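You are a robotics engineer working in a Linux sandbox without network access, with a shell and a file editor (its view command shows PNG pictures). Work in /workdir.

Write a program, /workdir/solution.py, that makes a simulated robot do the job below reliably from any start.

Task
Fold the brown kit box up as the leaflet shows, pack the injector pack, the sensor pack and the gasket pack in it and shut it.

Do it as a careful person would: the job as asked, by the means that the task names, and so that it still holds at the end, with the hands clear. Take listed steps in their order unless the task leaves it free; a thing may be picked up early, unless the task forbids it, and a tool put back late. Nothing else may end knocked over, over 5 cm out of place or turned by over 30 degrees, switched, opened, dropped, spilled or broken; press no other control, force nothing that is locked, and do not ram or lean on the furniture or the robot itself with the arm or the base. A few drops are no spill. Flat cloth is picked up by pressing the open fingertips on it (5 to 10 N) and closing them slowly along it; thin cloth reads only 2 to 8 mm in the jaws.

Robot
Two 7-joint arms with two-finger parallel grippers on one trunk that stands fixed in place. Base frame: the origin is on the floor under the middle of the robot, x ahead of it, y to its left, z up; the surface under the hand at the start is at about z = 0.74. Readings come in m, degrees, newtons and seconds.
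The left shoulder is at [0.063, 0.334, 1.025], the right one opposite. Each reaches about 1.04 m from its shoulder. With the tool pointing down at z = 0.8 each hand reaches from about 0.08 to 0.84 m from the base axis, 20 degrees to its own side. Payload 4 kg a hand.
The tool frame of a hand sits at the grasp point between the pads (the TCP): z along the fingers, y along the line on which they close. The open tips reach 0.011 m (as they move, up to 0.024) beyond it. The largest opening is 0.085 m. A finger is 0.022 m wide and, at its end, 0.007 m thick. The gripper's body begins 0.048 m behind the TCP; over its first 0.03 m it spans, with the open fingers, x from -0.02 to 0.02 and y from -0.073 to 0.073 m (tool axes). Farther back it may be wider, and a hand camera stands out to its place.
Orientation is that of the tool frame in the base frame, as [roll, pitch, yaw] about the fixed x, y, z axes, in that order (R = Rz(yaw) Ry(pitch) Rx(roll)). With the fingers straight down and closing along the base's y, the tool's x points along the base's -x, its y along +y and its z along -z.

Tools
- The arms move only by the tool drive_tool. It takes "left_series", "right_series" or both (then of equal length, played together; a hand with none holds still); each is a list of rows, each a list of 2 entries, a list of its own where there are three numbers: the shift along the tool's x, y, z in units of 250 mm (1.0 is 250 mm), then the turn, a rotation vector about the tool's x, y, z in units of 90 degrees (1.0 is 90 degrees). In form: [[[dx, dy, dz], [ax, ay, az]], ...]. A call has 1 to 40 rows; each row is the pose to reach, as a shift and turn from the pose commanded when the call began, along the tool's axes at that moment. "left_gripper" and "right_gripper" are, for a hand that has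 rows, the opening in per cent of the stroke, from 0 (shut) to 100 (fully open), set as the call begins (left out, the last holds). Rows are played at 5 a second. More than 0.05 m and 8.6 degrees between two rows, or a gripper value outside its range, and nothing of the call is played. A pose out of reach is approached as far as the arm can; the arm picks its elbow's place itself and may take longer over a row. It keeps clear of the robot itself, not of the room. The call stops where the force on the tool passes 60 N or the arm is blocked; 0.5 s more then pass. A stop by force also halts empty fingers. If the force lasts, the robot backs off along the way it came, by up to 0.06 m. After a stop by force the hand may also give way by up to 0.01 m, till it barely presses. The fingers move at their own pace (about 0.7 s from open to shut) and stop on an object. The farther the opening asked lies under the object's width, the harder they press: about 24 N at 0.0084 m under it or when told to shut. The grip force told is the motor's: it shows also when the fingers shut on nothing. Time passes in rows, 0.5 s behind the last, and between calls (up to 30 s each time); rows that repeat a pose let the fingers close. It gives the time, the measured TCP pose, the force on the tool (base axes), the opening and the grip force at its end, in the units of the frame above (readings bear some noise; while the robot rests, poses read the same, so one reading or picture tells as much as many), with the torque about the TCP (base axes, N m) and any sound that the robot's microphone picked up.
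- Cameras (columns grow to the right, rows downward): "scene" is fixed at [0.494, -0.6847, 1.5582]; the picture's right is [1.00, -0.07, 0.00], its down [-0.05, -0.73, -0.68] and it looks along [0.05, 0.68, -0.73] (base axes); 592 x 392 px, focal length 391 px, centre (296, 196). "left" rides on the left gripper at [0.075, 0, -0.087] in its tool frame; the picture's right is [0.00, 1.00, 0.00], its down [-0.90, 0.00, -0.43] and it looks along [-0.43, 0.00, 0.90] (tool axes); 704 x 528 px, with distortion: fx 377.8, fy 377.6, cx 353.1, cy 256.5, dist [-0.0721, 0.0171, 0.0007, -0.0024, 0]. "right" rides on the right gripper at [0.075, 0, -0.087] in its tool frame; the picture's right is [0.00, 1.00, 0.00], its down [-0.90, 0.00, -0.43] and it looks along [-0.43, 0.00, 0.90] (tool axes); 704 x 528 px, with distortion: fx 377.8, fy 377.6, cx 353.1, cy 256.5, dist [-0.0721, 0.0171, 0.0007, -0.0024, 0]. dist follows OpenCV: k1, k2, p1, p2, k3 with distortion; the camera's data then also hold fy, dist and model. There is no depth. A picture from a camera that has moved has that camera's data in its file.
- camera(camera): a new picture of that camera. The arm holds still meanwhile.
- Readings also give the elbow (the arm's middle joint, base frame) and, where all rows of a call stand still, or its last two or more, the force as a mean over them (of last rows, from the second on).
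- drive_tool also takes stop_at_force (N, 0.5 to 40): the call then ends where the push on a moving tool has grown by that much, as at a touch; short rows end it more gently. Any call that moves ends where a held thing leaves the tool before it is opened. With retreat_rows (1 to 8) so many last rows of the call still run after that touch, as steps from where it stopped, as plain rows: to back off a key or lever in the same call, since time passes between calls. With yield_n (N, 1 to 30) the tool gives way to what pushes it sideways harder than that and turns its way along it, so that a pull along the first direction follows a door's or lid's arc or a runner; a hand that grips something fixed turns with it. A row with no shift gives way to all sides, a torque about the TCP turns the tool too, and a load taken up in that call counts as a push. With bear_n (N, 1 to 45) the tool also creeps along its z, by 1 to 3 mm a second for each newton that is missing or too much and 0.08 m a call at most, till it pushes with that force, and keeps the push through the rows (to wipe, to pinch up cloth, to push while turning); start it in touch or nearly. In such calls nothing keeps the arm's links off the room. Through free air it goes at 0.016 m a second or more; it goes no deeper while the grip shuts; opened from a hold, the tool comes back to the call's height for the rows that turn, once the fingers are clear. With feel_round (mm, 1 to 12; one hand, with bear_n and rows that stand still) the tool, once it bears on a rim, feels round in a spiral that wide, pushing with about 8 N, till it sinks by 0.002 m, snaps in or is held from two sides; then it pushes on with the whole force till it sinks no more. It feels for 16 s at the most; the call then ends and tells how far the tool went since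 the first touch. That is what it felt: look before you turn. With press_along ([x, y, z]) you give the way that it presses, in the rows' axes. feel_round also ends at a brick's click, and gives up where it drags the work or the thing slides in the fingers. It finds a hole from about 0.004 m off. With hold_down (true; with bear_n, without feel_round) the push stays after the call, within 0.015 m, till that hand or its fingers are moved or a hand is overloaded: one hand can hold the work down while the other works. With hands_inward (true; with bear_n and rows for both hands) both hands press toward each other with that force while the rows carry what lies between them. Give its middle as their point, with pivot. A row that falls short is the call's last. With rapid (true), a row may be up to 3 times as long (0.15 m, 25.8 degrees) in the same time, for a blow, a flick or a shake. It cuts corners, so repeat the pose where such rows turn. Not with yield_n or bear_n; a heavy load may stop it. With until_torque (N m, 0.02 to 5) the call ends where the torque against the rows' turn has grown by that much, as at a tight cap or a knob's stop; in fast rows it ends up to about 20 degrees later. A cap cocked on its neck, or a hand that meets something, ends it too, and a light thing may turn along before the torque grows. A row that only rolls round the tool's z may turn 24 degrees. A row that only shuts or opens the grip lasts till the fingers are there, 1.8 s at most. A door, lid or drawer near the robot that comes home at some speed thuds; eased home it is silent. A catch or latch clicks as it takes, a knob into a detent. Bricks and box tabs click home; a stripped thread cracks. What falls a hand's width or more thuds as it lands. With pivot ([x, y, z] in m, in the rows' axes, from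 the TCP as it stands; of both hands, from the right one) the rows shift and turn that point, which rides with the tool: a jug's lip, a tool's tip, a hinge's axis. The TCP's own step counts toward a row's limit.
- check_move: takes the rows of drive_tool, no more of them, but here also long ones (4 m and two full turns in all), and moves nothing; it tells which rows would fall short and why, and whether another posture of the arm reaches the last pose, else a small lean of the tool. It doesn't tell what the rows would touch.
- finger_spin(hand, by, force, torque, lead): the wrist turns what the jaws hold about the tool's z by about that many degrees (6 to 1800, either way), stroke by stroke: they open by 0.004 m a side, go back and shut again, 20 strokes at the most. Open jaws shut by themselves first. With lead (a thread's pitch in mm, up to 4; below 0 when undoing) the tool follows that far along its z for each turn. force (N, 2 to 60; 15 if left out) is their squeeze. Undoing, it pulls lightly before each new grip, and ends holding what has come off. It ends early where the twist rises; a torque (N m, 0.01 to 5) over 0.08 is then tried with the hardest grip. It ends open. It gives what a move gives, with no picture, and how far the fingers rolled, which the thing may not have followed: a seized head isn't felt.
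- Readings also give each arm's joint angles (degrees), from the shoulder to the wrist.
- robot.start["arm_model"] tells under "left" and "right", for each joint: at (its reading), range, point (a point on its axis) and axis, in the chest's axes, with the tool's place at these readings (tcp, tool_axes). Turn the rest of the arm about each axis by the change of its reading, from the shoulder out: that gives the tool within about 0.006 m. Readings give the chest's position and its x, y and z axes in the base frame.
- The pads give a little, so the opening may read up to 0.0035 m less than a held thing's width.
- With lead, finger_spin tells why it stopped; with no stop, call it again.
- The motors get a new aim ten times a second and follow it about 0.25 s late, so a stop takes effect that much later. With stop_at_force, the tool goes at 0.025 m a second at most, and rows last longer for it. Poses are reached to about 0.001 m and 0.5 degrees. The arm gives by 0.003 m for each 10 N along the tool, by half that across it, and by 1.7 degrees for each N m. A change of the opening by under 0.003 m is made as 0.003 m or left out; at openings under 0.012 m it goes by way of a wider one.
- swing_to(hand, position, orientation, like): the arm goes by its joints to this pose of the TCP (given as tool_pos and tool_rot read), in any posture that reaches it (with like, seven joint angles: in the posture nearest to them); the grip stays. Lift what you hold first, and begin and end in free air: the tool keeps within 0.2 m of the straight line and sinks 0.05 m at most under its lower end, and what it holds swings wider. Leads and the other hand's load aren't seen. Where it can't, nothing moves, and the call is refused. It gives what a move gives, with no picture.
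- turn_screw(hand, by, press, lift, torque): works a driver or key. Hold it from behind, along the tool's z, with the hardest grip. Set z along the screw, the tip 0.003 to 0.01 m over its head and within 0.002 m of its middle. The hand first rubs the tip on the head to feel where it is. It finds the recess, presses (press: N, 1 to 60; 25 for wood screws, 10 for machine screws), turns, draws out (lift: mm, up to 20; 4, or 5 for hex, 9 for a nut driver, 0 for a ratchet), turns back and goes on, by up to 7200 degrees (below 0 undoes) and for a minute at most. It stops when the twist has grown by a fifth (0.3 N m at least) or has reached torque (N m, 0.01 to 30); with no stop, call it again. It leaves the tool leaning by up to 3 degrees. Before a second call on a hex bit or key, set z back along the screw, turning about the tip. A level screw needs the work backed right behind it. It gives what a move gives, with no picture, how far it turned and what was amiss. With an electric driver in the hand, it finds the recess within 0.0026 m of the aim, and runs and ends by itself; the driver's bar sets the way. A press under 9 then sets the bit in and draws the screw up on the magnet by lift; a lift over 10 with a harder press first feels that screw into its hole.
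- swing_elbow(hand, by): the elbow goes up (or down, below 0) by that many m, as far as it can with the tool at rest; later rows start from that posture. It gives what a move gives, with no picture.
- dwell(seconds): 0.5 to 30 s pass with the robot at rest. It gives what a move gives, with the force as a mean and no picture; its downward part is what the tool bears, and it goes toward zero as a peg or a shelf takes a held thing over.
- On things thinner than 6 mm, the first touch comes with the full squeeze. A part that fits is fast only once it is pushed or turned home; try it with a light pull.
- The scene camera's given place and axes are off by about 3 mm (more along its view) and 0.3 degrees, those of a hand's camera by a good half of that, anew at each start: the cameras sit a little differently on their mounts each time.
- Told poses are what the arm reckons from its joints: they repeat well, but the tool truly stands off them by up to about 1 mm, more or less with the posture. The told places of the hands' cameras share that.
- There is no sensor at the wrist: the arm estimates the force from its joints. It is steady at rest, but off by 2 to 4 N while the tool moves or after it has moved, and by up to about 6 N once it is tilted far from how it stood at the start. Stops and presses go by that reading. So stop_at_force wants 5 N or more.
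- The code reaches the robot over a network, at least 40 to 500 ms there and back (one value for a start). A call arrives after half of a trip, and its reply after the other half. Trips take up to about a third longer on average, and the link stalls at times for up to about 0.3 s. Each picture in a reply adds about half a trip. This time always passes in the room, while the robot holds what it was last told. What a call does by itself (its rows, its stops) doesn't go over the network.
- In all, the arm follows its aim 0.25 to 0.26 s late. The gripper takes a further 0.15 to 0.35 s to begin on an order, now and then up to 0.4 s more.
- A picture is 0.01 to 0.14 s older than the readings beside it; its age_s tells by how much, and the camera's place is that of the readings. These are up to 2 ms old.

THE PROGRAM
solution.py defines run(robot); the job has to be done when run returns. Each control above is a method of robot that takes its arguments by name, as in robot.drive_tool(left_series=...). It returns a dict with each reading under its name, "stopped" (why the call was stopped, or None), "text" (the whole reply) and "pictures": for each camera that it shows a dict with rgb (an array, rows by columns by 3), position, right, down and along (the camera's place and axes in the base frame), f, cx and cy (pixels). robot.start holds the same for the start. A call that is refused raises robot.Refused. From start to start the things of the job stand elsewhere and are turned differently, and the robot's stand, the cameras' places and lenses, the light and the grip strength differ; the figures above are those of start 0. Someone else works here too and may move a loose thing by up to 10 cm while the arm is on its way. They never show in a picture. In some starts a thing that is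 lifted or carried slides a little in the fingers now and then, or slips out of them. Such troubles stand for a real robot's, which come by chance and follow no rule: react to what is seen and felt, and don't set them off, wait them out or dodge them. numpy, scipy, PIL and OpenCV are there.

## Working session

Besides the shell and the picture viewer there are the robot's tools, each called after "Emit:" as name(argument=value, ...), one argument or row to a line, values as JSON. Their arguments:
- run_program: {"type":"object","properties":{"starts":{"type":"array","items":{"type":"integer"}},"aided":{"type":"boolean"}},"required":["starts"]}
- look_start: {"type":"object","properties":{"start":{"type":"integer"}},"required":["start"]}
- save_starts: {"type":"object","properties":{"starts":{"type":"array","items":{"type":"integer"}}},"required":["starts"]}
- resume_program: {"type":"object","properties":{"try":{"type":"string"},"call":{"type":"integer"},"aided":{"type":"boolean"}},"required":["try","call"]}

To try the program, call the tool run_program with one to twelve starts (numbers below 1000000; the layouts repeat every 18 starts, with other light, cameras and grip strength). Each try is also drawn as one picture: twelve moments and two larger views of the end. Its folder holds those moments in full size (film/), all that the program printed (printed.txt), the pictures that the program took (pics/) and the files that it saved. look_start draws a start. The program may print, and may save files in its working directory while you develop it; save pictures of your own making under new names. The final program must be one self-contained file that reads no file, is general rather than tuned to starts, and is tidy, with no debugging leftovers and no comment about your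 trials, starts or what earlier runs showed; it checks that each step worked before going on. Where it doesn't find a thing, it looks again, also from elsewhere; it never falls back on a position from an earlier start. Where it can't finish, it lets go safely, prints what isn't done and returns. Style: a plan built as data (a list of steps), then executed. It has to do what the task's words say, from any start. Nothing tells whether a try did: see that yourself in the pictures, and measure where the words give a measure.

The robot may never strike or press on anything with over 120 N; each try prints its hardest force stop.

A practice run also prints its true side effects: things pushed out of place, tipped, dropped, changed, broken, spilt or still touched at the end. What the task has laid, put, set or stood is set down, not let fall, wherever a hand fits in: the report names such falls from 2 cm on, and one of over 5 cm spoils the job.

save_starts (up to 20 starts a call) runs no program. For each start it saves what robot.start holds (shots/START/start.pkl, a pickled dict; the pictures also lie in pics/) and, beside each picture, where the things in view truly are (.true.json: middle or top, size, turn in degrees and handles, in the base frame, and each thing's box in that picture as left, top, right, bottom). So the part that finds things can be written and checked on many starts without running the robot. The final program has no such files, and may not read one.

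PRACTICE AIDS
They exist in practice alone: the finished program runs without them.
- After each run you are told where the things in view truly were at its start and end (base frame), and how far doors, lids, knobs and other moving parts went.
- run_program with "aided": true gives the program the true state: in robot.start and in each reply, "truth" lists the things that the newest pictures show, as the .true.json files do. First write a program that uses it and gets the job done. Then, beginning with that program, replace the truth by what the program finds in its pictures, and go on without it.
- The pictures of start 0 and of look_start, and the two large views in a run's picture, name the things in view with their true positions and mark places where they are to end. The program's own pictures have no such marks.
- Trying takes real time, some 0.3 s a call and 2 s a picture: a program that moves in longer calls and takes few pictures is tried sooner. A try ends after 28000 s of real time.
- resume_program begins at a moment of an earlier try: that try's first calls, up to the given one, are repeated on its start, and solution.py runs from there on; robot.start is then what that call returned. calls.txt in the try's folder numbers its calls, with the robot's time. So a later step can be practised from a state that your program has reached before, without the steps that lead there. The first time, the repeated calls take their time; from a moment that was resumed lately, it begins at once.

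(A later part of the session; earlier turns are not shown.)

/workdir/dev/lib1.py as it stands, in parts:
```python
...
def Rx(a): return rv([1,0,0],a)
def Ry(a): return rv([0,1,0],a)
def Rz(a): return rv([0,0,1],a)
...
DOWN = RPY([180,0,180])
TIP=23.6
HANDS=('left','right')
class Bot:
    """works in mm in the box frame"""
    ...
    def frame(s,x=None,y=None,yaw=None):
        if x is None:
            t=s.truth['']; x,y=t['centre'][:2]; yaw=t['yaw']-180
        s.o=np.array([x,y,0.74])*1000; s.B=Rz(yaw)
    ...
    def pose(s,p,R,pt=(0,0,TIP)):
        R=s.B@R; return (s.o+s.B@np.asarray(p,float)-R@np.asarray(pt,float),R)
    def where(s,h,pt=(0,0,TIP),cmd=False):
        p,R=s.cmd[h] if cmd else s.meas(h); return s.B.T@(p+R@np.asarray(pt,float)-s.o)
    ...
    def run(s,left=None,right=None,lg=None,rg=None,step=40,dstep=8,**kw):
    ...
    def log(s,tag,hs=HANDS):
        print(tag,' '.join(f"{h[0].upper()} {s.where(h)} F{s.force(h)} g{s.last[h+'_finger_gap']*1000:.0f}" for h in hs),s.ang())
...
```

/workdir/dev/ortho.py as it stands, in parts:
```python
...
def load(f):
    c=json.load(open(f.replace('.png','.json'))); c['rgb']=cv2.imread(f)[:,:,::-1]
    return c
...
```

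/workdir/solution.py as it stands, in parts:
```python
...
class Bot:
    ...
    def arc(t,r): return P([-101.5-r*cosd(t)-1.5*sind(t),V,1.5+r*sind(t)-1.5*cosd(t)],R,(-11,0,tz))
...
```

```bash
cd /workdir; cat > dev/kin.py <<'E'
import numpy as np, pickle
from scipy.spatial.transform import Rotation as Rot
def rodr(a,t):
    K=np.array([[0,-a[2],a[1]],[a[2],0,-a[0]],[-a[1],a[0],0]]); return np.eye(3)+np.sin(t)*K+(1-np.cos(t))*K@K
class Arm:
    def __init__(s,start,h):
        m=start['arm_model'][h]; c=np.array(start['chest position'])
        s.q0=np.array(m['at']); s.rng=np.array(m['range']); s.pt=(np.array(m['point'])+c)*1000
        s.ax=np.array(m['axis']); s.ax/=np.linalg.norm(s.ax,axis=1)[:,None]
        s.tcp=(np.array(m['tcp'])+c)*1000; s.R0=Rot.from_matrix(np.array(m['tool_axes']).T).as_matrix(); s.side=1 if h=='left' else -1
    def fk(s,q):
        R=np.eye(3); t=np.zeros(3); P=[];A=[]
        for i in range(7):
            P.append(R@s.pt[i]+t); A.append(R@s.ax[i])
            Ri=rodr(s.ax[i],np.radians(q[i]-s.q0[i])); t=t+R@(s.pt[i]-Ri@s.pt[i]); R=R@Ri
        return R@s.tcp+t,R@s.R0,np.array(P),np.array(A)
    def ik(s,p,R,q,it=60,null=0.3):
        q=np.array(q,float); mid=s.rng.mean(1); half=(s.rng[:,1]-s.rng[:,0])/2
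        for k in range(it):
            p1,R1,P,A=s.fk(q)
            e=np.r_[(p-p1)/300,Rot.from_matrix(R@R1.T).as_rotvec()]
            if np.abs(e).max()<3e-4 and k>0: break
            J=np.vstack([np.cross(A,p1-P).T/300,A.T])
            Ji=J.T@np.linalg.inv(J@J.T+1e-4*np.eye(6))
            x=(q-mid)/half; g=-x**7*null
            ez=np.cross(A[:3],P[3]-P[:3])@np.array([0,0.3*s.side,1])/400
            g[:3]+=0.1*ez*null
            dq=Ji@e+((np.eye(7)-Ji@J)@g if k<it//2 else 0)
            dq*=min(1,0.3/np.abs(dq).max())
            q=np.clip(q+np.degrees(dq),s.rng[:,0],s.rng[:,1])
        return q,np.linalg.norm(e[:3])*300,np.degrees(np.linalg.norm(e[3:]))
E
cat > dev/sim.py <<'E'
"""local replica: box + two floating grippers with the robot API"""
import numpy as np, mujoco, pickle, cv2, sys, os
from scipy.spatial.transform import Rotation as Rot
sys.path.insert(0,os.path.dirname(__file__))
from kin import Arm
T=2.6
def mir(P): return [(-u,v) for u,v in P][::-1]
def rect(u0,u1,v0,v1): return [(u0,v0),(u1,v0),(u1,v1),(u0,v1)]
EAR=[(104.7,83.5),(153,83.5),(153,123),(143,143.5),(104.7,143.5)]
WING=[(96.5,-147),(98,-147),(106,-148.5),(115,-153),(124,-162),(133,-175),(142.3,-196),(142.3,-278),(98,-296),(96.5,-296)]
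fl=lambda P:[(u,-v) for u,v in P]
PAN={ # name: parent, hinge point, axis, outline, hinge length
 'left side':('base',(101.5,0),(0,-1),rect(101.5,154.5,-83.5,83.5),167),
 'right side':('base',(-101.5,0),(0,1),rect(-154.5,-101.5,-83.5,83.5),167),
 'left front ear':('left side',(128,83.5),(1,0),EAR,48),
 'right front ear':('right side',(-128,83.5),(1,0),mir(EAR),48),
 'left back ear':('left side',(128,-83.5),(-1,0),fl(EAR),48),
 'right back ear':('right side',(-128,-83.5),(-1,0),fl(mir(EAR)),48),
 'front wall':('base',(0,86.5),(1,0),rect(-103,103,86.5,139.6),203),
 'wall top':('front wall',(0,139.6),(1,0),rect(-98.5,98.5,139.6,145.8),197),
 'inner wall':('wall top',(0,145.8),(1,0),[(-98.5,145.8),(98.5,145.8),(96,197.),(-96,197.)],197),
 'back wall':('base',(0,-86.5),(-1,0),rect(-101.5,101.5,-139.7,-86.5),203),
 'lid':('back wall',(0,-139.7),(-1,0),rect(-96.5,96.5,-303,-139.7),196),
 'lid flap':('lid',(0,-303),(-1,0),[(-93,-303),(93,-303),(90,-335),(80,-350),(-80,-350),(-90,-335)],186),
 'left lid wing':('lid',(96.5,-220),(0,-1),WING,149),
 'right lid wing':('lid',(-96.5,-220),(0,1),mir(WING),149)}
PACKS={'injector pack':((90,40,27),'0.9 0.4 0.1 1'),'sensor pack':((65,48,26),'0.1 0.6 0.3 1'),'gasket pack':((75,52,20),'0.9 0.8 0.1 1')}
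def f(*a): return ' '.join(f'{x/1000:.6f}' for x in a)
def build(xe,mu_pad=0.9,mu_card=0.5,ch=1.0):
    meshes=[]
    def mesh(V):
        n=f'm{len(meshes)}'; meshes.append(f'<mesh name="{n}" vertex="{f(*np.ravel(V))}"/>'); return n
    def prism(P,o): return mesh([(u-o[0],v-o[1],z) for u,v in P for z in (-T/2,T/2)])
    def body(n,o):
        out=''
        for k,(par,h,ax,P,L) in PAN.items():
            if par==n:
                out+=f'<body name="{k}" pos="{f(h[0]-o[0],h[1]-o[1],0)}"><joint name="{k}" axis="{ax[0]} {ax[1]} 0" damping="{0.004*L/167}" armature="2e-5" solreffriction="0.004 1" solimpfriction="0.99 0.999 0.001"/><geom name="{k}" class="card" type="mesh" mesh="{prism(P,h)}"/>'
                if k=='inner wall':
                    for sg in (-1,1): out+=f'<geom class="card" type="box" size="{f(17,1.5,1.3)}" pos="{f(56*sg,198.5-h[1],0)}" contype="4" conaffinity="0"/>'
                out+=body(k,h)+'</body>'
        return out
    box=f'<body name="base" pos="0.55 0.1 0.7413"><freejoint name="base"/><geom name="base" class="card" type="box" size="{f(101.5,86.5,1.3)}"/>{body("base",(0,0))}</body>'
    hands='';eq='';act=''
    for h in ('left','right'):
        fing=''
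        for sg,n in ((1,'a'),(-1,'b')):
            # finger frame: origin at link end; pad face at y=-18.8, tip at z=50.5
            Y=lambda y:sg*(y-18.8)
            pad=mesh([(x*(11-c),Y(y),50.5-z) for x in(-1,1) for y,z,c in ((0,37,0),(6.75,37,0),(0,ch,0),(6.75,ch,0),(ch,0,ch),(6.75-ch,0,ch))])
            back=mesh([(x*7.5,Y(y),50.5-z) for x in(-1,1) for y,z in ((6,5.6),(11,5.6),(13,8),(13,45),(6,45))])
            foll=mesh([(x*13.5,Y(y),50.5-z) for x in(-1,1) for y,z in ((8,38),(24,36),(42,52),(42,62),(12,56))])
            link=mesh([(x*19,sg*y,z) for x in(-1,1) for y,z in ((-6,0),(6,0),(6,60),(-6,60))])
            coup=mesh([(x*11,sg*y,z) for x in(-1,1) for y,z in ((20,-8),(46,10),(24,54),(12,50))])
            fing+=f'''<body pos="{f(0,sg*13.2,-84.1)}" gravcomp="1"><joint name="{h}{n}" axis="{-sg} 0 0" range="-6 41" armature="0.002" damping="0.05"/><geom class="hand" type="mesh" mesh="{link}"/><geom class="hand" type="mesh" mesh="{coup}"/>
              <body pos="{f(0,0,57.2)}" gravcomp="1"><joint name="{h}{n}2" axis="{sg} 0 0" armature="0.002" damping="0.01"/><geom name="{h} pad {n}" class="hand" type="mesh" mesh="{pad}" friction="{mu_pad} 0.005 0.0001" priority="1" rgba="0.45 0.45 0.5 1"/><geom name="{h} back {n}" class="hand" type="mesh" mesh="{back}"/><geom name="{h} foll {n}" class="hand" type="mesh" mesh="{foll}"/></body></body>'''
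            eq+=f'<joint joint1="{h}{n}2" joint2="{h}{n}" polycoef="0 1 0 0 0" solref="0.004 1" solimp="0.99 0.999 0.001"/>'
        eq+=f'<joint joint1="{h}b" joint2="{h}a" polycoef="0 1 0 0 0" solref="0.004 1" solimp="0.99 0.999 0.001"/>'
        act+=f'<position name="{h}" joint="{h}a" kp="60" kv="1" forcerange="-2.8 2.8"/>'
        hands+=f'''<body name="{h}" gravcomp="1"><inertial pos="0 0 0" mass="1.5" diaginertia="0.02 0.02 0.02"/>
          <joint name="{h}x" type="slide" axis="1 0 0" stiffness="1400" damping="110"/><joint type="slide" axis="0 1 0" stiffness="1400" damping="110"/><joint type="slide" axis="0 0 1" stiffness="2000" damping="140"/><joint type="ball" stiffness="34" damping="2"/>
          <geom name="{h} palm" class="hand" type="box" size="{f(20,32,15)}" pos="{f(0,0,-86)}"/>
          <geom name="{h} body" class="hand" type="cylinder" size="{f(38,25)}" pos="{f(0,0,-125)}"/>
          <geom name="{h} blk" class="hand" type="box" size="{f(11.5,18,18)}" pos="{f(-43.5,0,-100)}"/>
          <geom name="{h} cam" class="hand" type="box" size="{f(16.5,21,15.5)}" pos="{f(81.5,0,-97.5)}"/>
          <geom name="{h} vis" class="hand" type="box" size="{f(42,45,11)}" pos="{f(43,0,-154)}" rgba="0.9 0.9 0.9 1"/>
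          <geom name="{h} wrist" class="hand" type="capsule" size="{f(46,60)}" pos="{f(0,0,-250)}" rgba="0.9 0.9 0.9 1"/>
          {fing}</body>'''
    packs=''.join(f'<body name="{k}" pos="{0.5+0.15*i} 0.55 {0.74+s[2]/2000}"><freejoint name="{k}"/><geom name="{k}" type="box" size="{f(*np.array(s)/2)}" mass="0.04" rgba="{c}" friction="0.5"/></body>' for i,(k,(s,c)) in enumerate(PACKS.items()))
    return f'''<mujoco><option timestep="0.002" integrator="implicitfast" cone="elliptic" impratio="10"><flag multiccd="enable"/></option>
    <default><geom solref="0.004 1" solimp="0.95 0.99 0.001"/><default class="card"><geom density="170" friction="{mu_card}" rgba="0.75 0.58 0.4 1" contype="1" conaffinity="1"/></default>
    <default class="hand"><geom rgba="0.25 0.25 0.25 1" friction="0.5" contype="2" conaffinity="5" mass="0.01"/></default></default>
    <asset>{''.join(meshes)}</asset><worldbody><geom name="table" type="box" size="0.4 0.9 0.015" pos="{xe/1000+0.4} 0 0.725" friction="0.5" rgba="0.2 0.4 0.6 1"/>
    {box}{packs}{hands}</worldbody><equality>{eq}</equality><actuator>{act}</actuator></mujoco>'''
def quat(R): q=Rot.from_matrix(R).as_quat(); return np.r_[q[3],q[:3]]
def seg_dist(a,b,c,d):
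    t=np.linspace(0,1,12)[:,None]; A=a+(b-a)*t; B=c+(d-c)*t
    return np.linalg.norm(A[:,None]-B[None],axis=2).min()
class Refused(Exception): pass
class Robot:
    Refused=Refused
    def __init__(s,x=560,y=80,yaw=0,xe=385,start=10,stiff=1.,keep=0.,mu_pad=0.9,mu_card=0.5,ch=1.,ik=True,packs=None):
        s.m=m=mujoco.MjModel.from_xml_string(build(xe,mu_pad,mu_card,ch)); s.d=d=mujoco.MjData(m)
        s.xe=xe; s.st=pickle.load(open(f'/workdir/shots/{start}/start.pkl','rb')); s.use_ik=ik
        s.arm={h:Arm(s.st,h) for h in('left','right')}; s.q={h:s.arm[h].q0.copy() for h in s.arm}
        s.names=list(PAN); s.jid=np.array([m.joint(k).id for k in PAN]); s.qa=m.jnt_qposadr[s.jid]; s.da=m.jnt_dofadr[s.jid]
        s.L=np.array([v[4] for v in PAN.values()])/167*stiff; s.th0=np.zeros(14); s.thmax=np.zeros(14); s.keep=keep
        d.qpos[:7]=np.r_[x/1000,y/1000,0.7413,quat(Rot.from_euler('z',yaw,degrees=True).as_matrix())]
        for k,(px,py,pa) in (packs or {'injector pack':(700,400,70),'sensor pack':(540,450,100),'gasket pack':(650,-400,40)}).items():
            a=m.joint(k).qposadr[0]; d.qpos[a:a+2]=px/1000,py/1000; d.qpos[a+3:a+7]=quat(Rot.from_euler('z',pa,degrees=True).as_matrix())
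        s.cmd={}; s.aim={}; s.ha={h:m.joint(h+'x').qposadr[0] for h in s.arm}; s.g={}; s.gnow={}
        for h in s.arm:
            p,R,_,_=s.arm[h].fk(s.q[h]); s.cmd[h]=(p,R); a=s.ha[h]; d.qpos[a:a+7]=np.r_[p/1000,quat(R)]; m.qpos_spring[a:a+7]=d.qpos[a:a+7]
            s.g[h]=s.gnow[h]=85.
            for n in('a','b','a2','b2'): d.qpos[m.joint(h+n).qposadr[0]]=s.phi(85)
        s.locked=False; s.film=[]; s.maxf=0; s.warned=set(); s.lock_force=10; s.odd=set(); s.mind=1e9
        s.tick(); mujoco.mj_forward(m,d); s.start=s.reply(); s.start['arm_model']=s.st['arm_model']; s.start['pictures']=s.st['pictures']
    def phi(s,g): return np.arcsin((g/2+5.6)/57.2-0.196+0.0)+0.0 if False else np.arcsin((g/2+5.6)/57.2)-0*g if False else np.arcsin((g/2+18.8-13.2)/57.2)
    def angles(s): return dict(zip(s.names,np.degrees(s.d.qpos[s.qa])))
    def tick(s):
        m,d=s.m,s.d; th=np.degrees(d.qpos[s.qa]); s.thmax=np.maximum(s.thmax,np.abs(th))
        dm=np.clip((s.thmax-12)/15,0,1); k=s.L*np.where(s.thmax<12,0.015,np.maximum(0.003,0.18/np.maximum(s.thmax,1)*(1-dm)+0.003*dm*1.0))
        t0=np.maximum(s.th0,np.where(th>12,(0.53+s.keep)*th-13,-99)); c=(0.6+s.keep)*th-11
        t0=np.where((c>t0)&(th-t0>20),t0+(c-t0)*0.01/3,t0); t0=np.minimum(t0,th+32); s.th0=t0
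        ref=t0.copy(); 
        if s.locked: ref[6:9]=90; k[6:9]=0.2
        m.jnt_stiffness[s.jid]=k*57.3; m.qpos_spring[s.qa]=np.radians(ref); m.dof_frictionloss[s.da]=s.L*0.027*(0.1+0.9*dm)
        if not s.locked and abs(th[6]-90)<5 and th[7]+th[8]>176: s.locked=True; s.sound='click'
        for h in s.arm:
            s.gnow[h]+=np.clip(s.g[h]-s.gnow[h],-1.2,1.2); d.actuator(h).ctrl[0]=s.phi(s.gnow[h]-(3 if s.g[h]==0 else 0))
    def meas(s,h):
        b=s.d.body(h); return b.xpos*1000,b.xmat.reshape(3,3).copy()
    def force(s,h):
        a=s.ha[h]; return (s.d.qpos[a:a+3]-s.m.qpos_spring[a:a+3])*np.array([1400,1400,2000])
    def cforce(s,h):
        mujoco.mj_rnePostConstraint(s.m,s.d); b=s.m.body(h).id
        return s.d.cfrc_ext[b:b+5,3:].sum(0)
    def gap(s,h): return 2*(57.2*np.sin(s.d.qpos[s.m.joint(h+'a').qposadr[0]])-5.6)
    def truth(s):
        b=s.d.body('base'); R=b.xmat.reshape(3,3)
        out=[dict(name='brown kit box',centre=list(b.xpos),yaw=round(180+np.degrees(np.arctan2(R[1,0],R[0,0])),1),tilt=round(np.degrees(np.arccos(min(1,R[2,2])))))]
        out+=[dict(name='brown kit box '+k,now=a) for k,a in s.angles().items()]
        for k,(sz,_) in PACKS.items():
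            b=s.d.body(k); R=b.xmat.reshape(3,3); out.append(dict(name=k,centre=list(b.xpos),yaw=np.degrees(np.arctan2(R[1,0],R[0,0])),tilt=np.degrees(np.arccos(min(1,R[2,2])))))
        return out
    def reply(s,stopped=None,text=''):
        r=dict(stopped=stopped,text=text+(' sound: '+s.sound if getattr(s,'sound','') else ''),time=s.d.time,pictures={},truth=s.truth()); s.sound=''
        r['chest position']=s.st['chest position']
        for h in s.arm:
            p,R=s.meas(h); r[h+'_tool_pos']=list(p/1000); r[h+'_tool_rot']=list(Rot.from_matrix(R).as_euler('xyz',degrees=True))
            r[h+'_wrist_force']=list(s.cforce(h)); r[h+'_finger_gap']=s.gap(h)/1000; r[h+'_joint angles']=list(s.q[h]); r[h+'_finger_force']=abs(s.d.actuator(h).force[0])/0.115; r[h+'_moment']=[0,0,0]
        return r
    def step(s):
        s.tick(); mujoco.mj_step(s.m,s.d,nstep=5)
    def setaim(s,h,p,q): a=s.ha[h]; s.m.qpos_spring[a:a+3]=p/1000; s.m.qpos_spring[a+3:a+7]=q
    def watch(s):
        for c in s.d.contact:
            a,b=s.m.geom(c.geom[0]).name,s.m.geom(c.geom[1]).name
            for x,y,g in ((a,b,c.geom[0]),(b,a,c.geom[1])):
                if s.m.geom_contype[g]==2 and ' pad ' not in x and ' back ' not in x: s.odd.add(f'{x or "link"}~{y}')
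    def dwell(s,seconds):
        for _ in range(int(seconds*100)): s.step()
        return s.reply()
    def reach(s,rows):
        txt=''
        if not s.use_ik: return txt
        n=max(len(w) for w in rows.values())
        for i in range(n):
            for h,w in rows.items():
                s.q[h],ep,er=s.arm[h].ik(*w[i],s.q[h],it=30)
                if ep>1 or er>0.5: txt=f'{h} out of reach row {i} by {ep:.0f} mm {er:.0f} deg q={np.round(s.q[h])}'
            C={}
            for h in s.arm:
                p,R,P,_=s.arm[h].fk(s.q[h]); C[h]=[(P[3],P[5],46),(P[5],p-R[:,2]*110,46),(p-R[:,2]*60-R[:,1]*50,p-R[:,2]*60+R[:,1]*50,22),(p-R[:,2]*97+R[:,0]*80,p-R[:,2]*154+R[:,0]*55,28),(p-R[:,2]*60,p+R[:,2]*10,14)]
            s.mind=min(s.mind,min(seg_dist(a,b,c,d)-r1-r2 for a,b,r1 in C['left'] for c,d,r2 in C['right']))
        return txt
    def play(s,rows,dt,stop=None):
        n=max(len(w) for w in rows.values()); prev=dict(s.cmd); f0={h:s.cforce(h) for h in rows}
        for i in range(n):
            k=dt
            if stop: k=max(dt,int(max(np.linalg.norm(w[i][0]-prev[h][0]) for h,w in rows.items())/25*100))
            t=np.arange(1,k+1)/k; seq={}
            for h,w in rows.items():
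                (p0,R0),(p1,R1)=prev[h],w[i]; r0=Rot.from_matrix(R0)
                Q=(r0*Rot.from_rotvec(t[:,None]*Rot.from_matrix(R0.T@R1).as_rotvec())).as_quat()[:,[3,0,1,2]]
                seq[h]=(p0+(p1-p0)*t[:,None],Q); prev[h]=w[i]
            for j in range(k):
                for h,(P,Q) in seq.items(): s.setaim(h,P[j],Q[j])
                s.step()
                if j%4==3:
                    F={h:s.cforce(h) for h in rows}; s.maxf=max(s.maxf,*[np.linalg.norm(x) for x in F.values()])
                    if any(np.linalg.norm(F[h])>60 or (stop and np.linalg.norm(F[h]-f0[h])>stop) for h in rows):
                        for _ in range(10): s.step()
                        for h in s.arm: s.cmd[h]=s.meas(h); s.setaim(h,s.cmd[h][0],quat(s.cmd[h][1]))
                        return f'force at row {i+1}'
            s.watch()
            if s.rec: s.rec(s)
        s.cmd=prev
    rec=None
    def drive_tool(s,left_series=None,right_series=None,left_gripper=None,right_gripper=None,stop_at_force=None,**kw):
        rows={}
        for h,w,g in (('left',left_series,left_gripper),('right',right_series,right_gripper)):
            if w is None: continue
            assert 1<=len(w)<=40
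            p,R=s.cmd[h]; rows[h]=[(p+R@np.array(a)*250,R@Rot.from_rotvec(np.array(b)*np.pi/2).as_matrix()) for a,b in w]
            for (p0,R0),(p1,R1) in zip([s.cmd[h]]+rows[h],rows[h]):
                if np.linalg.norm(p1-p0)>50.01 or np.degrees(Rot.from_matrix(R0.T@R1).magnitude())>8.61: raise Refused('row too long')
            if g is not None: assert 0<=g<=100; s.g[h]=g*0.85
        txt=s.reach(rows); st=s.play(rows,20,stop_at_force)
        for _ in range(60): s.step()
        return s.reply(st,txt+(st or ''))
    def swing_to(s,hand,position,orientation,like=None):
        p=np.array(position)*1000; R=Rot.from_euler('xyz',orientation,degrees=True).as_matrix()
        q,ep,er=s.arm[hand].ik(p,R,like if like is not None else s.q[hand],it=200)
        if ep>1: raise Refused('unreachable')
        s.q[hand]=q; s.play({hand:[(p,R)]},200); return s.dwell(0.5)
    def camera(s,camera):
        r=s.dwell(0.2); r['pictures']={camera:s.st['pictures'][camera]}; return r
    def render(s,eye,at,W=400,H=300,fov=35):
        eye=np.array(eye)/1000.; z=np.array(at)/1000.-eye; z/=np.linalg.norm(z); x=np.cross(z,[0,0,1.]); x/=np.linalg.norm(x); y=np.cross(z,x)
        fo=W/2/np.tan(np.radians(fov/2)); X,Y=np.meshgrid((np.arange(W)-W/2)/fo,(np.arange(H)-H/2)/fo)
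        V=z+X[...,None]*x+Y[...,None]*y; V/=np.linalg.norm(V,axis=2)[...,None]; n=W*H
        gid=np.zeros(n,np.int32); dist=np.zeros(n); nor=np.zeros(n*3)
        mujoco.mj_multiRay(s.m,s.d,eye,V.ravel(),None,1,-1,gid,dist,nor,n,10.)
        nor=nor.reshape(-1,3); sh=0.5+0.3*np.abs(nor@np.array([0.35,0.5,0.8]))+0.25*np.abs(nor@z)
        im=np.where(gid[:,None]>=0,s.m.geom_rgba[gid,:3]*sh[:,None],0.85).reshape(H,W,3); G=gid.reshape(H,W)
        e=np.zeros((H,W),bool); e[1:]|=G[1:]!=G[:-1]; e[:,1:]|=G[:,1:]!=G[:,:-1]; im[e]*=0.55
        return (np.clip(im,0,1)*255).astype(np.uint8)
    def shot(s,tag,eye=(-420,420,380),at=(0,0,30),**kw):
        b=s.d.body('base'); R=b.xmat.reshape(3,3); yaw=np.arctan2(R[1,0],R[0,0]); B=Rot.from_euler('z',yaw).as_matrix(); o=np.r_[b.xpos[:2]*1000,740]
        im=s.render(o+B@np.array(eye),o+B@np.array(at),**kw); cv2.putText(im,str(tag),(4,14),0,0.5,(200,0,0),1); s.film.append(im)
    def save(s,fn='/tmp/f.png',cols=4):
        F=s.film+[np.zeros_like(s.film[0])]*(-len(s.film)%cols)
        cv2.imwrite(fn,np.vstack([np.hstack(F[i:i+cols]) for i in range(0,len(F),cols)])[:,:,::-1]); s.film=[]
    def state(s):
        return pickle.dumps(dict(d=(s.d.qpos.copy(),s.d.qvel.copy(),s.d.time),spring=s.m.qpos_spring.copy(),o={k:getattr(s,k) for k in('th0','thmax','cmd','g','gnow','q','locked')}))
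    def restore(s,b):
        z=pickle.loads(b); s.d.qpos[:],s.d.qvel[:],s.d.time=z['d']; s.m.qpos_spring[:]=z['spring']; s.__dict__.update(z['o']); s.tick(); mujoco.mj_forward(s.m,s.d); s.start={**s.start,**s.reply(),'pictures':s.st['pictures']}
E
python3 - <<'E'
import re
s=open('/workdir/dev/sim.py').read()
s=re.sub(r"    def phi\(s,g\):.*\n","    def phi(s,g): return np.arcsin((g/2-5.6)/57.5)\n",s)
s=s.replace("57.2*np.sin(s.d.qpos[s.m.joint(h+'a').qposadr[0]])-5.6","57.5*np.sin(s.d.qpos[s.m.joint(h+'a').qposadr[0]])+5.6")
s=s.replace("# finger frame: origin at link end; pad face at y=-18.8, tip at z=50.5","# finger frame: origin at link end; pad face at y=-7.6, tip at z=50.5").replace("sg*(y-18.8)","sg*(y-7.6)").replace("f(0,0,57.2)","f(0,0,57.5)").replace('range="-6 41"','range="-8 41"')
open('/workdir/dev/sim.py','w').write(s)
E
cat > /tmp/t.py <<'E'
import sys,time; sys.path.insert(0,'/workdir/dev')
from sim import *; from lib1 import *
r=Robot(); b=Bot(r); b.frame()
t=time.time()
b.run(left=[b.pose((0,60,5),Rx(-25)@DOWN)],right=[b.pose((-170,-20,20),DOWN)],lg=0,rg=100)
b.log('a'); print(time.time()-t,r.d.time,r.mind)
t=time.time(); r.shot('a',W=600,H=450); r.shot('b',eye=(-700,0,100),at=(0,0,80),W=600,H=450); r.save(cols=2); print(time.time()-t)
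t=time.time(); r.dwell(10); print(time.time()-t)
E
python3 /tmp/t.py
```

```text
  ! 
a L [-0. 60.  5.] F[0. 0. 0.] g-3 R [-170.  -20.   20.] F[0. 0. 0.] g85  box=[-0.   0.   1.3] 180.0 0
0.14697813987731934 2.3999999999999573 71.53611012972921
0.2866685390472412
0.473191499710083
```

View /tmp/f.png

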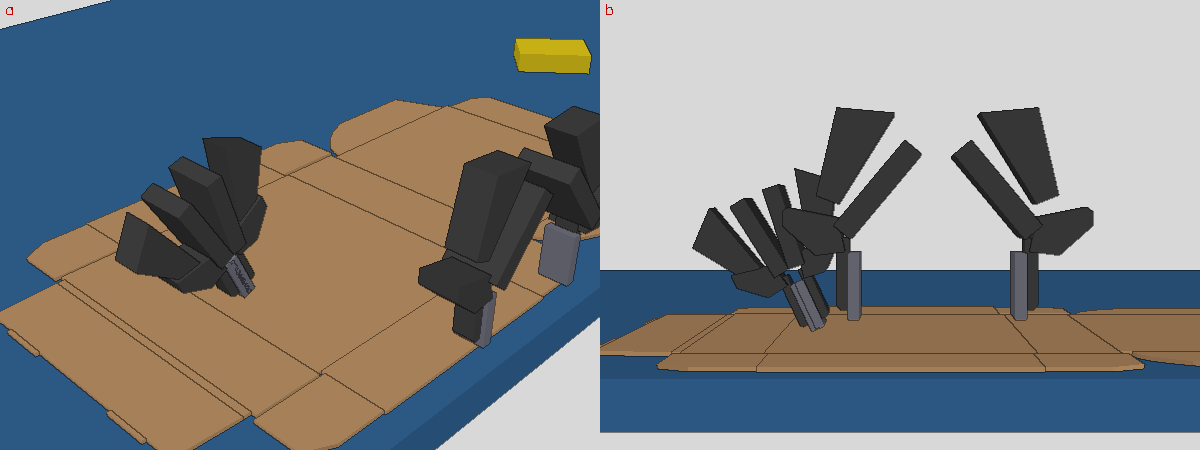

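```bash
cd /workdir; python3 - <<'E'
s=open('/workdir/dev/sim.py').read()
s=s.replace('''<geom name="{h} palm"''','''<body gravcomp="1"><geom name="{h} palm"''').replace('''          {fing}</body>''','''          </body>{fing}</body>''')
s=s.replace("((8,38),(24,36),(42,52),(42,62),(12,56))","((8,38),(24,38),(31,46),(31,62),(12,56))").replace("((20,-8),(46,10),(24,54),(12,50))","((20,-8),(50,8),(50,24),(24,58),(12,50))")
s=s.replace('range="-8 41"','range="-5.59 41" solreflimit="0.004 1" solimplimit="0.99 0.999 0.001"').replace("b:b+5,3:","b:b+6,3:")
s=s.replace("mujoco.mj_multiRay(s.m,s.d,eye,V.ravel(),None,1,-1,gid,dist,nor,n,10.)","mujoco.mj_multiRay(s.m,s.d,eye,V.ravel(),None,1,-1,gid,dist,nor,n,1e9)")
open('/workdir/dev/sim.py','w').write(s)
E
python3 /tmp/t.py
cat > /tmp/k.py <<'E'
import sys; sys.path.insert(0,'/workdir/dev')
from kin import *; from lib1 import *
st=pickle.load(open('/workdir/shots/10/start.pkl','rb'))
A={h:Arm(st,h) for h in HANDS}
def ok(h,tip,R):
    p=np.array(tip,float)+[0,0,740]-R[:,2]*TIP
    best=None
    for q7 in(-140,0,140):
        q=A[h].q0.copy(); q[6]=q7
        q,ep,er=A[h].ik(p,R,q,it=80)
        if ep<1 and er<.5: return q
UP=Rz(180)@DOWN
for h,sg in(('left',1),('right',-1)):
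  for x in (600,650,700,730):
    for y in(0,100,200):
        o=[]
        for side in(0,30,50):
            m=-99
            for lean in range(-20,61,5):
                if ok(h,(x,y,10),Ry(lean)@Rx(-sg*side)@UP) is None: break
                m=lean
            o.append(m)
        print(h,x,y,'max outward lean for side lean 0/30/50',o)
E
python3 /tmp/k.py
```

```text
  ! 
a L [-0.  60.1  5. ] F[-0.   0.1  0.1] g-0 R [-170.  -20.   20.] F[0. 0. 0.] g85  box=[ 0.  -0.   1.3] 180.0 0
0.15785527229309082 2.3999999999999573 71.53611012972921
0.2880539894104004
0.4815785884857178
left 600 0 max outward lean for side lean 0/30/50 [20, 35, 50]
left 600 100 max outward lean for side lean 0/30/50 [25, 40, 55]
left 600 200 max outward lean for side lean 0/30/50 [30, 40, 50]
left 650 0 max outward lean for side lean 0/30/50 [10, 25, 35]
left 650 100 max outward lean for side lean 0/30/50 [15, 25, 35]
left 650 200 max outward lean for side lean 0/30/50 [20, 25, 35]
left 700 0 max outward lean for side lean 0/30/50 [0, 15, 20]
left 700 100 max outward lean for side lean 0/30/50 [5, 15, 20]
left 700 200 max outward lean for side lean 0/30/50 [10, 15, 20]
left 730 0 max outward lean for side lean 0/30/50 [-5, 5, 15]
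left 730 100 max outward lean for side lean 0/30/50 [0, 10, 15]
left 730 200 max outward lean for side lean 0/30/50 [5, 10, 10]
right 600 0 max outward lean for side lean 0/30/50 [20, 35, 50]
right 600 100 max outward lean for side lean 0/30/50 [5, 30, 45]
right 600 200 max outward lean for side lean 0/30/50 [-10, 15, 35]
right 650 0 max outward lean for side lean 0/30/50 [10, 25, 35]
right 650 100 max outward lean for side lean 0/30/50 [0, 15, 30]
right 650 200 max outward lean for side lean 0/30/50 [-15, 5, 20]
right 700 0 max outward lean for side lean 0/30/50 [0, 15, 20]
right 700 100 max outward lean for side lean 0/30/50 [-10, 5, 15]
right 700 200 max outward lean for side lean 0/30/50 [-99, -5, 10]
right 730 0 max outward lean for side lean 0/30/50 [-5, 5, 15]
right 730 100 max outward lean for side lean 0/30/50 [-15, 0, 10]
right 730 200 max outward lean for side lean 0/30/50 [-99, -10, 0]
```

View /tmp/f.png

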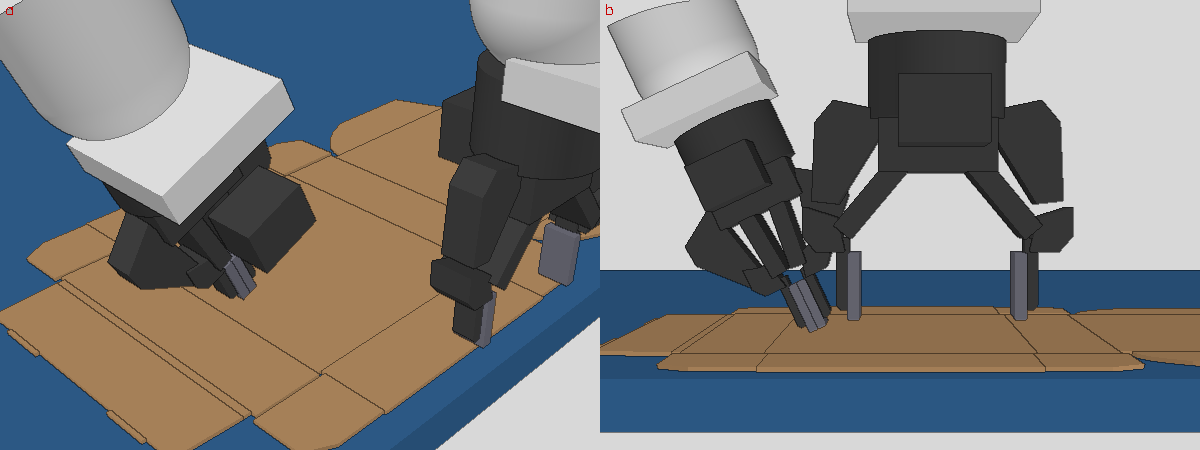

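```bash
cd /workdir; cat > dev/base.py <<'E'
import re

import cv2
import numpy as np
from scipy.spatial.transform import Rotation

HANDS = ('left', 'right')
SIDE = {'left': 1, 'right': -1}
OTHER = {'left': 'right', 'right': 'left'}
TABLE = 740.0
CARD = 2.6
TIP = 23.6
PAD = 11.0


# ---------------------------------------------------------------- frames (mm, degrees)

def sin(a):
    return np.sin(np.radians(a))


def cos(a):
    return np.cos(np.radians(a))


def shift(x=0.0, y=0.0, z=0.0):
    m = np.eye(4)
    m[:3, 3] = x, y, z
    return m


def turn(axis, angle):
    i, j = {'x': (1, 2), 'y': (2, 0), 'z': (0, 1)}[axis]
    m = np.eye(4)
    m[i, i] = m[j, j] = cos(angle)
    m[j, i] = sin(angle)
    m[i, j] = -m[j, i]
    return m


def flat(x, y, yaw):
    """A frame that lies on the table."""
    return shift(x, y, TABLE) @ turn('z', yaw)


def heading(frame):
    return np.degrees(np.arctan2(frame[1, 0], frame[0, 0]))


def tip_depth(gap):
    """How far the fingertips stand beyond the TCP at this opening."""
    return np.sqrt(57.5 ** 2 - (gap / 2 - 5.6) ** 2) - 33.6


def hand_at(x, y, z, lean=0.0, side=0.0, spin=0.0, gap=0.0, point=(0.0, 0.0)):
    """Tool pose with a point of the fingertips at x, y, z. The wrist leans toward +x by
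    lean and toward +y by side; with spin 0 the jaws close along y and the camera is at +x."""
    return (shift(x, y, z) @ turn('y', lean) @ turn('x', -side) @ turn('z', spin) @ turn('x', 180)
            @ shift(-point[0], -point[1], -tip_depth(gap)))


def between(a, b, t):
    m = np.eye(4)
    spin = Rotation.from_matrix(a[:3, :3].T @ b[:3, :3]).as_rotvec()
    m[:3, :3] = a[:3, :3] @ Rotation.from_rotvec(spin * t).as_matrix()
    m[:3, 3] = a[:3, 3] + (b[:3, 3] - a[:3, 3]) * t
    return m


def apart(a, b):
    """Distance and angle between two poses."""
    return (np.linalg.norm(a[:3, 3] - b[:3, 3]),
            np.degrees(Rotation.from_matrix(a[:3, :3].T @ b[:3, :3]).magnitude()))


class Failed(Exception):
    pass


# ---------------------------------------------------------------- arms

class Arms:
    """Moves the hands through poses given in the base frame."""

    def __init__(self, robot):
        self.robot = robot
        self.now = robot.start
        self.aim = {h: self.pose(h) for h in HANDS}

    def pose(self, hand):
        m = shift(*np.multiply(self.now[hand + '_tool_pos'], 1000))
        m[:3, :3] = Rotation.from_euler('xyz', self.now[hand + '_tool_rot'], degrees=True).as_matrix()
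        return m

    def gap(self, hand):
        return self.now[hand + '_finger_gap'] * 1000

    def rows(self, hand, poses, step):
        out, last = [], self.aim[hand]
        for pose in poses:
            distance, angle = apart(last, pose)
            n = int(max(1, np.ceil(distance / step), np.ceil(angle / 8.4)))
            out += [between(last, pose, i / n) for i in range(1, n + 1)]
            last = pose
        return out

    def move(self, ways, gaps=None, step=48.0, **options):
        """Plays ways, a list of poses for each hand that moves. Returns why it stopped early."""
        gaps = gaps or {}
        ways = {h: self.rows(h, ways.get(h, [self.aim[h]]), step) for h in {*ways, *gaps}}
        count = max(map(len, ways.values()))
        ways = {h: way + way[-1:] * (count - len(way)) for h, way in ways.items()}
        done = 0
        while done < count:
            call = {h + '_gripper': min(100.0, g / 0.85) for h, g in gaps.items()}
            gaps = {}
            for h, way in ways.items():
                local = np.linalg.inv(self.aim[h]) @ np.array(way[done:done + 40])
                call[h + '_series'] = [[list(m[:3, 3] / 250), list(Rotation.from_matrix(m[:3, :3]).as_rotvec() / (np.pi / 2))]
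                                       for m in local]
            self.now = self.robot.drive_tool(**call, **options)
            self.note()
            if self.now['stopped']:
                self.aim = {h: self.pose(h) for h in HANDS}
                return self.now['stopped']
            done = min(count, done + 40)
            self.aim.update({h: way[done - 1] for h, way in ways.items()})
        return None

    def note(self):
        pass

    def wait(self, seconds):
        self.now = self.robot.dwell(seconds=seconds)

    def raised(self, hand, height):
        """The hand's pose, lifted so that the TCP is at least this high over the table."""
        return shift(z=max(0.0, TABLE + height - self.aim[hand][2, 3])) @ self.aim[hand]

    def route(self, hand, pose, height=110.0):
        """A way up, across and down to a pose. The wrist never spins through the half turn."""
        start = self.raised(hand, height)
        end = shift(z=max(0.0, TABLE + height - pose[2, 3])) @ pose
        way = [start]
        a, b = heading(start), heading(end)
        if abs(a - b) > 150:
            middle = hand_at(0, 0, 0, spin=(a + b) / 2)
            middle[:3, 3] = (start[:3, 3] + end[:3, 3]) / 2
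            way.append(middle)
        return way + [end, pose]
E
cat > dev/steps.py <<'E'


# ---------------------------------------------------------------- the job

class Job:
    def __init__(self, robot):
        self.arms = Arms(robot)
        self.box = None
        self.edge = None

    def edge_in_box(self, v):
        """Where the table's front edge crosses the box's frame, at v along it."""
        return (self.edge - self.box[0, 3] - self.box[0, 1] * v) / self.box[0, 0]

    def slide(self, inset, y):
        """Drags the flat blank with both hands, till it lies square with its middle inset from the table's edge."""
        arms = self.arms
        spots = {'left': 60, 'right': -230}

        def hands(frame, z):
            return {h: frame @ hand_at(10, v, z, side=10 * SIDE[h]) for h, v in spots.items()}

        arms.move({h: arms.route(h, p) for h, p in hands(self.box, 12).items()}, gaps={h: 0 for h in HANDS})
        goal = flat(self.edge + inset, y, 0)
        n = int(max(apart(self.box, goal)[0] / 12, apart(self.box, goal)[1] / 2)) + 1
        frames = [between(self.box, goal, t) for t in np.linspace(0, 1, n + 1)]
        path = [hands(frames[0], 3), hands(frames[0], -1)] + [hands(f, -1) for f in frames] + [hands(goal, -1)] * 2 + [hands(goal, 15)]
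        arms.move({h: [p[h] for p in path] for h in HANDS})
        self.box = goal

    def crease(self, hand, hinge, outward, length, angle, hold, pin, lean=22, side=0, spin=180, across=0, seesaw=False, depth=17, end_lean=None):
        """Folds a flat panel over by angle. One hand pins the blank, the other gets under the panel's edge and follows its arc."""
        arms, other = self.arms, OTHER[hand]
        frame = self.box @ shift(*hinge, CARD / 2) @ turn('z', outward)
        point = (PAD if spin else -PAD, 0)
        end_lean = lean if end_lean is None else end_lean

        def finger(a, inward=0.0, base=np.eye(4), tilt=0.0):
            now = np.interp(a, (45, angle), (lean, end_lean))
            rim = base @ turn('y', -a) @ np.array([length, 0, -CARD / 2, 1])
            slope = max(a + tilt, 90 - now)
            return frame @ hand_at(rim[0] - depth * cos(slope) - inward, across * np.interp(a, (30, 80), (0, 1)),
                                   rim[2] - depth * sin(slope), now, side, spin, point=point)

        if seesaw:
            pivot = self.edge_in_box(pin[1])

            def tipped(t):
                return shift(pivot) @ turn('y', -t) @ shift(-pivot)

            def press(z, t=0.0):
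                return self.box @ tipped(t) @ hand_at(pivot + 29, pin[1], z, side=30 * SIDE[other], spin=90 * SIDE[hand], gap=85)

            def both(t):
                base = np.linalg.inv(frame) @ self.box @ tipped(t) @ np.linalg.inv(self.box) @ frame
                rise = (hinge[0] + length - pivot) * sin(10) - (hinge[0] - pivot) * sin(t)
                return np.degrees(np.arcsin(rise / length)) - t, base

            arms.move({other: arms.route(other, press(18)) + [press(8), press(2), press(-2)] + [press(-2, t) for t in (2.5, 5, 7.5, 10)],
                       hand: arms.route(hand, finger(0, -22, both(10)[1], 10))}, gaps={other: 85, hand: 0})
            tilts = np.linspace(10, 0, 8)
            path = [finger(0, -8, both(10)[1], 10)] + [finger(both(t)[0], 2, both(t)[1], t) for t in [10, *tilts]]
            arms.move({hand: path, other: [press(-4, 10)] * 2 + [press(-4, t) for t in tilts]})
            first = both(0)[0]
            path = []
        else:
            def press(z):
                return self.box @ hand_at(*pin[:2], z, lean=pin[2], side=pin[3])

            arms.move({other: arms.route(other, press(18)) + [press(8), press(0), press(-7)],
                       hand: arms.route(hand, finger(0, -25))}, gaps={other: 0, hand: 0})
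            first = 0
            path = [finger(0, -8), finger(0, 0)]
        self.mark('set')
        sweep = np.linspace(first, angle, int((angle - first) / min(9, 600 / length)) + 2)
        arms.move({hand: path + [finger(a, np.interp(a, (30, 70), (2.5, 0))) for a in sweep]})
        self.mark('folded')
        if hold:
            arms.wait(hold)
        back = np.linspace(angle, 0.55 * angle - 15, 6)
        away = frame[:3, :3] @ [12, 0, 25]
        arms.move({hand: [finger(a) for a in back[1:]] + [shift(*away) @ finger(back[-1])]})
        arms.move({h: [arms.raised(h, 110)] for h in HANDS})
        self.mark('left')
E
cat > dev/h.py <<'E'
"""harness for the replica"""
import sys,time,pickle; sys.path.insert(0,'/workdir/dev')
import sim, numpy as np
np.set_printoptions(precision=1,suppress=True,linewidth=200)
G={}
exec(open('/workdir/dev/base.py').read()+open('/workdir/dev/steps.py').read(),G)
globals().update({k:v for k,v in G.items() if not k.startswith('__')})
short=lambda k:''.join(w[0] for w in k.split()).upper()
class J(Job):
    film=False; view={}; quiet=False
    def __init__(s,r):
        super().__init__(r); s.r=r; s.edge=r.xe; s.look()
        s.arms.note=lambda: (print('   !',s.arms.now['text']) if s.arms.now['text'] else None)
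    def look(s,noise=None):
        b=s.r.d.body('base'); R=b.xmat.reshape(3,3); n=np.random.randn(3)*[1,1,.3]*(getattr(s,'noise',0))
        s.box=flat(b.xpos[0]*1000+n[0],b.xpos[1]*1000+n[1],np.degrees(np.arctan2(R[1,0],R[0,0]))+n[2])
    def mark(s,tag):
        r=s.r; b=r.d.body('base'); R=b.xmat.reshape(3,3)
        if not s.quiet: print(f'{tag:8s} t={r.d.time:.0f}',' '.join(f'{short(k)}={a:.0f}' for k,a in r.angles().items() if abs(a)>1),'box',(np.linalg.inv(s.box)@np.r_[b.xpos*1000,1])[:3],f'{np.degrees(np.arctan2(R[1,0],R[0,0]))-heading(s.box):.1f}','F',r.cforce('left'),r.cforce('right'),f'max {r.maxf:.0f} d {r.mind:.0f}',r.odd or '')
        r.maxf=0; r.mind=1e9; r.odd=set()
        if s.film: r.shot(tag,**s.view)
def fresh(**kw):
    r=sim.Robot(**kw)
    for h,y,q in(('left',330,[0,30,0,85,0,70,0]),('right',-250,[0,30,0,85,0,70,0])):
        p=hand_at(520,y,1000); r.q[h]=r.arm[h].ik(p[:3,3],p[:3,:3],q,it=200)[0]; r.cmd[h]=(p[:3,3],p[:3,:3]); a=r.ha[h]
        r.d.qpos[a:a+7]=r.m.qpos_spring[a:a+7]=np.r_[p[:3,3]/1000,sim.quat(p[:3,:3])]
    r.restore(r.state()); return r
E
cat > /tmp/t.py <<'E'
exec(open('/workdir/dev/h.py').read())
r=fresh(x=569,y=60,yaw=-15,xe=410); j=J(r); j.film=True
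j.slide(120,120); j.mark('slid'); j.look()
j.crease('right',(-101.5,-30),180,53,135,5,(-20,45,10,30),side=20); j.look()
j.view=dict(eye=(-420,-620,380),at=(0,-200,30))
j.crease('right',(-96.5,-225),180,45.8,160,2,(10,-175,10,30),side=0,end_lean=12); j.look()
j.film=False
j.slide(55,120); j.mark('slid'); j.look(); j.film=True
j.view=dict(eye=(100,700,260),at=(0,0,40))
j.crease('left',(101.5,35),0,53,135,5,(0,-45),side=30,spin=0,seesaw=True); j.look()
j.view=dict(eye=(100,-900,260),at=(0,-200,40))
j.crease('right',(96.5,-245),0,45.8,160,2,(0,-180),side=-30,spin=0,seesaw=True,end_lean=12); j.look()
open('/tmp/s1.pkl','wb').write(r.state())
r.save()
E
python3 /tmp/t.py
```

```text
slid     t=6  box [ 6.5 -5.   1.3] -2.6 F [0. 0. 0.] [0. 0. 0.] max 24 d 177 
set      t=9  box [ 0.  -0.   1.3] -0.0 F [-0.1  0.2 27.4] [0. 0. 0.] max 27 d 132 
folded   t=13 RS=129 box [ 0.6 -0.   1.3] 0.1 F [ 0.4  0.  27.3] [-5.3  0.2  4.6] max 7 d 90 
left     t=21 RS=71 box [ 1.2 -0.   1.3] 0.2 F [0. 0. 0.] [0. 0. 0.] max 15 d 96 
set      t=24 RS=69 box [-0.  -0.   1.4] 0.0 F [-0.1  0.2 27.4] [0. 0. 0.] max 28 d 114 
folded   t=29 RS=67 RLW=149 box [0.2 0.  1.4] 0.2 F [ 0.6  0.1 27.8] [-1.1  1.1  9.1] max 12 d 42 
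left     t=34 RS=66 RLW=80 box [-0.1  0.2  1.3] 0.4 F [0. 0. 0.] [0. 0. 0.] max 15 d 52 
slid     t=39 RS=65 RLW=76 box [ 5.1 -0.3  1.3] -0.1 F [0. 0. 0.] [0. 0. 0.] max 24 d 75 
set      t=47 LS=41 RS=65 RLW=74 box [-1.3  0.1  1.2] 0.4 F [5.  0.9 1.3] [-1.3  0.1 22. ] max 23 d 143 
folded   t=50 LS=129 RS=65 RLW=74 box [-1.8  0.1  1.2] 0.5 F [4.7 0.2 5.1] [-1.5  0.  22. ] max 8 d 108 
left     t=58 LS=71 RS=65 RLW=73 box [-2.4  0.1  1.3] 0.7 F [0. 0. 0.] [0. 0. 0.] max 9 d 111 
set      t=65 LS=67 RS=64 LLW=47 RLW=73 box [ 0.1 -0.   1.3] -0.4 F [-1.6 -0.  23.3] [6.3 0.3 2.3] max 27 d 18 
folded   t=69 LS=66 RS=64 LLW=149 RLW=73 box [ 1.9 -0.7  1.3] -1.5 F [-2.1 -0.1 20.8] [ 2.7  0.5 10.1] max 13 d 92 
left     t=74 LS=65 RS=64 LLW=79 RLW=73 box [ 2.6 -0.7  1.4] -2.1 F [0. 0. 0.] [0. 0. 0.] max 13 d 94 
```

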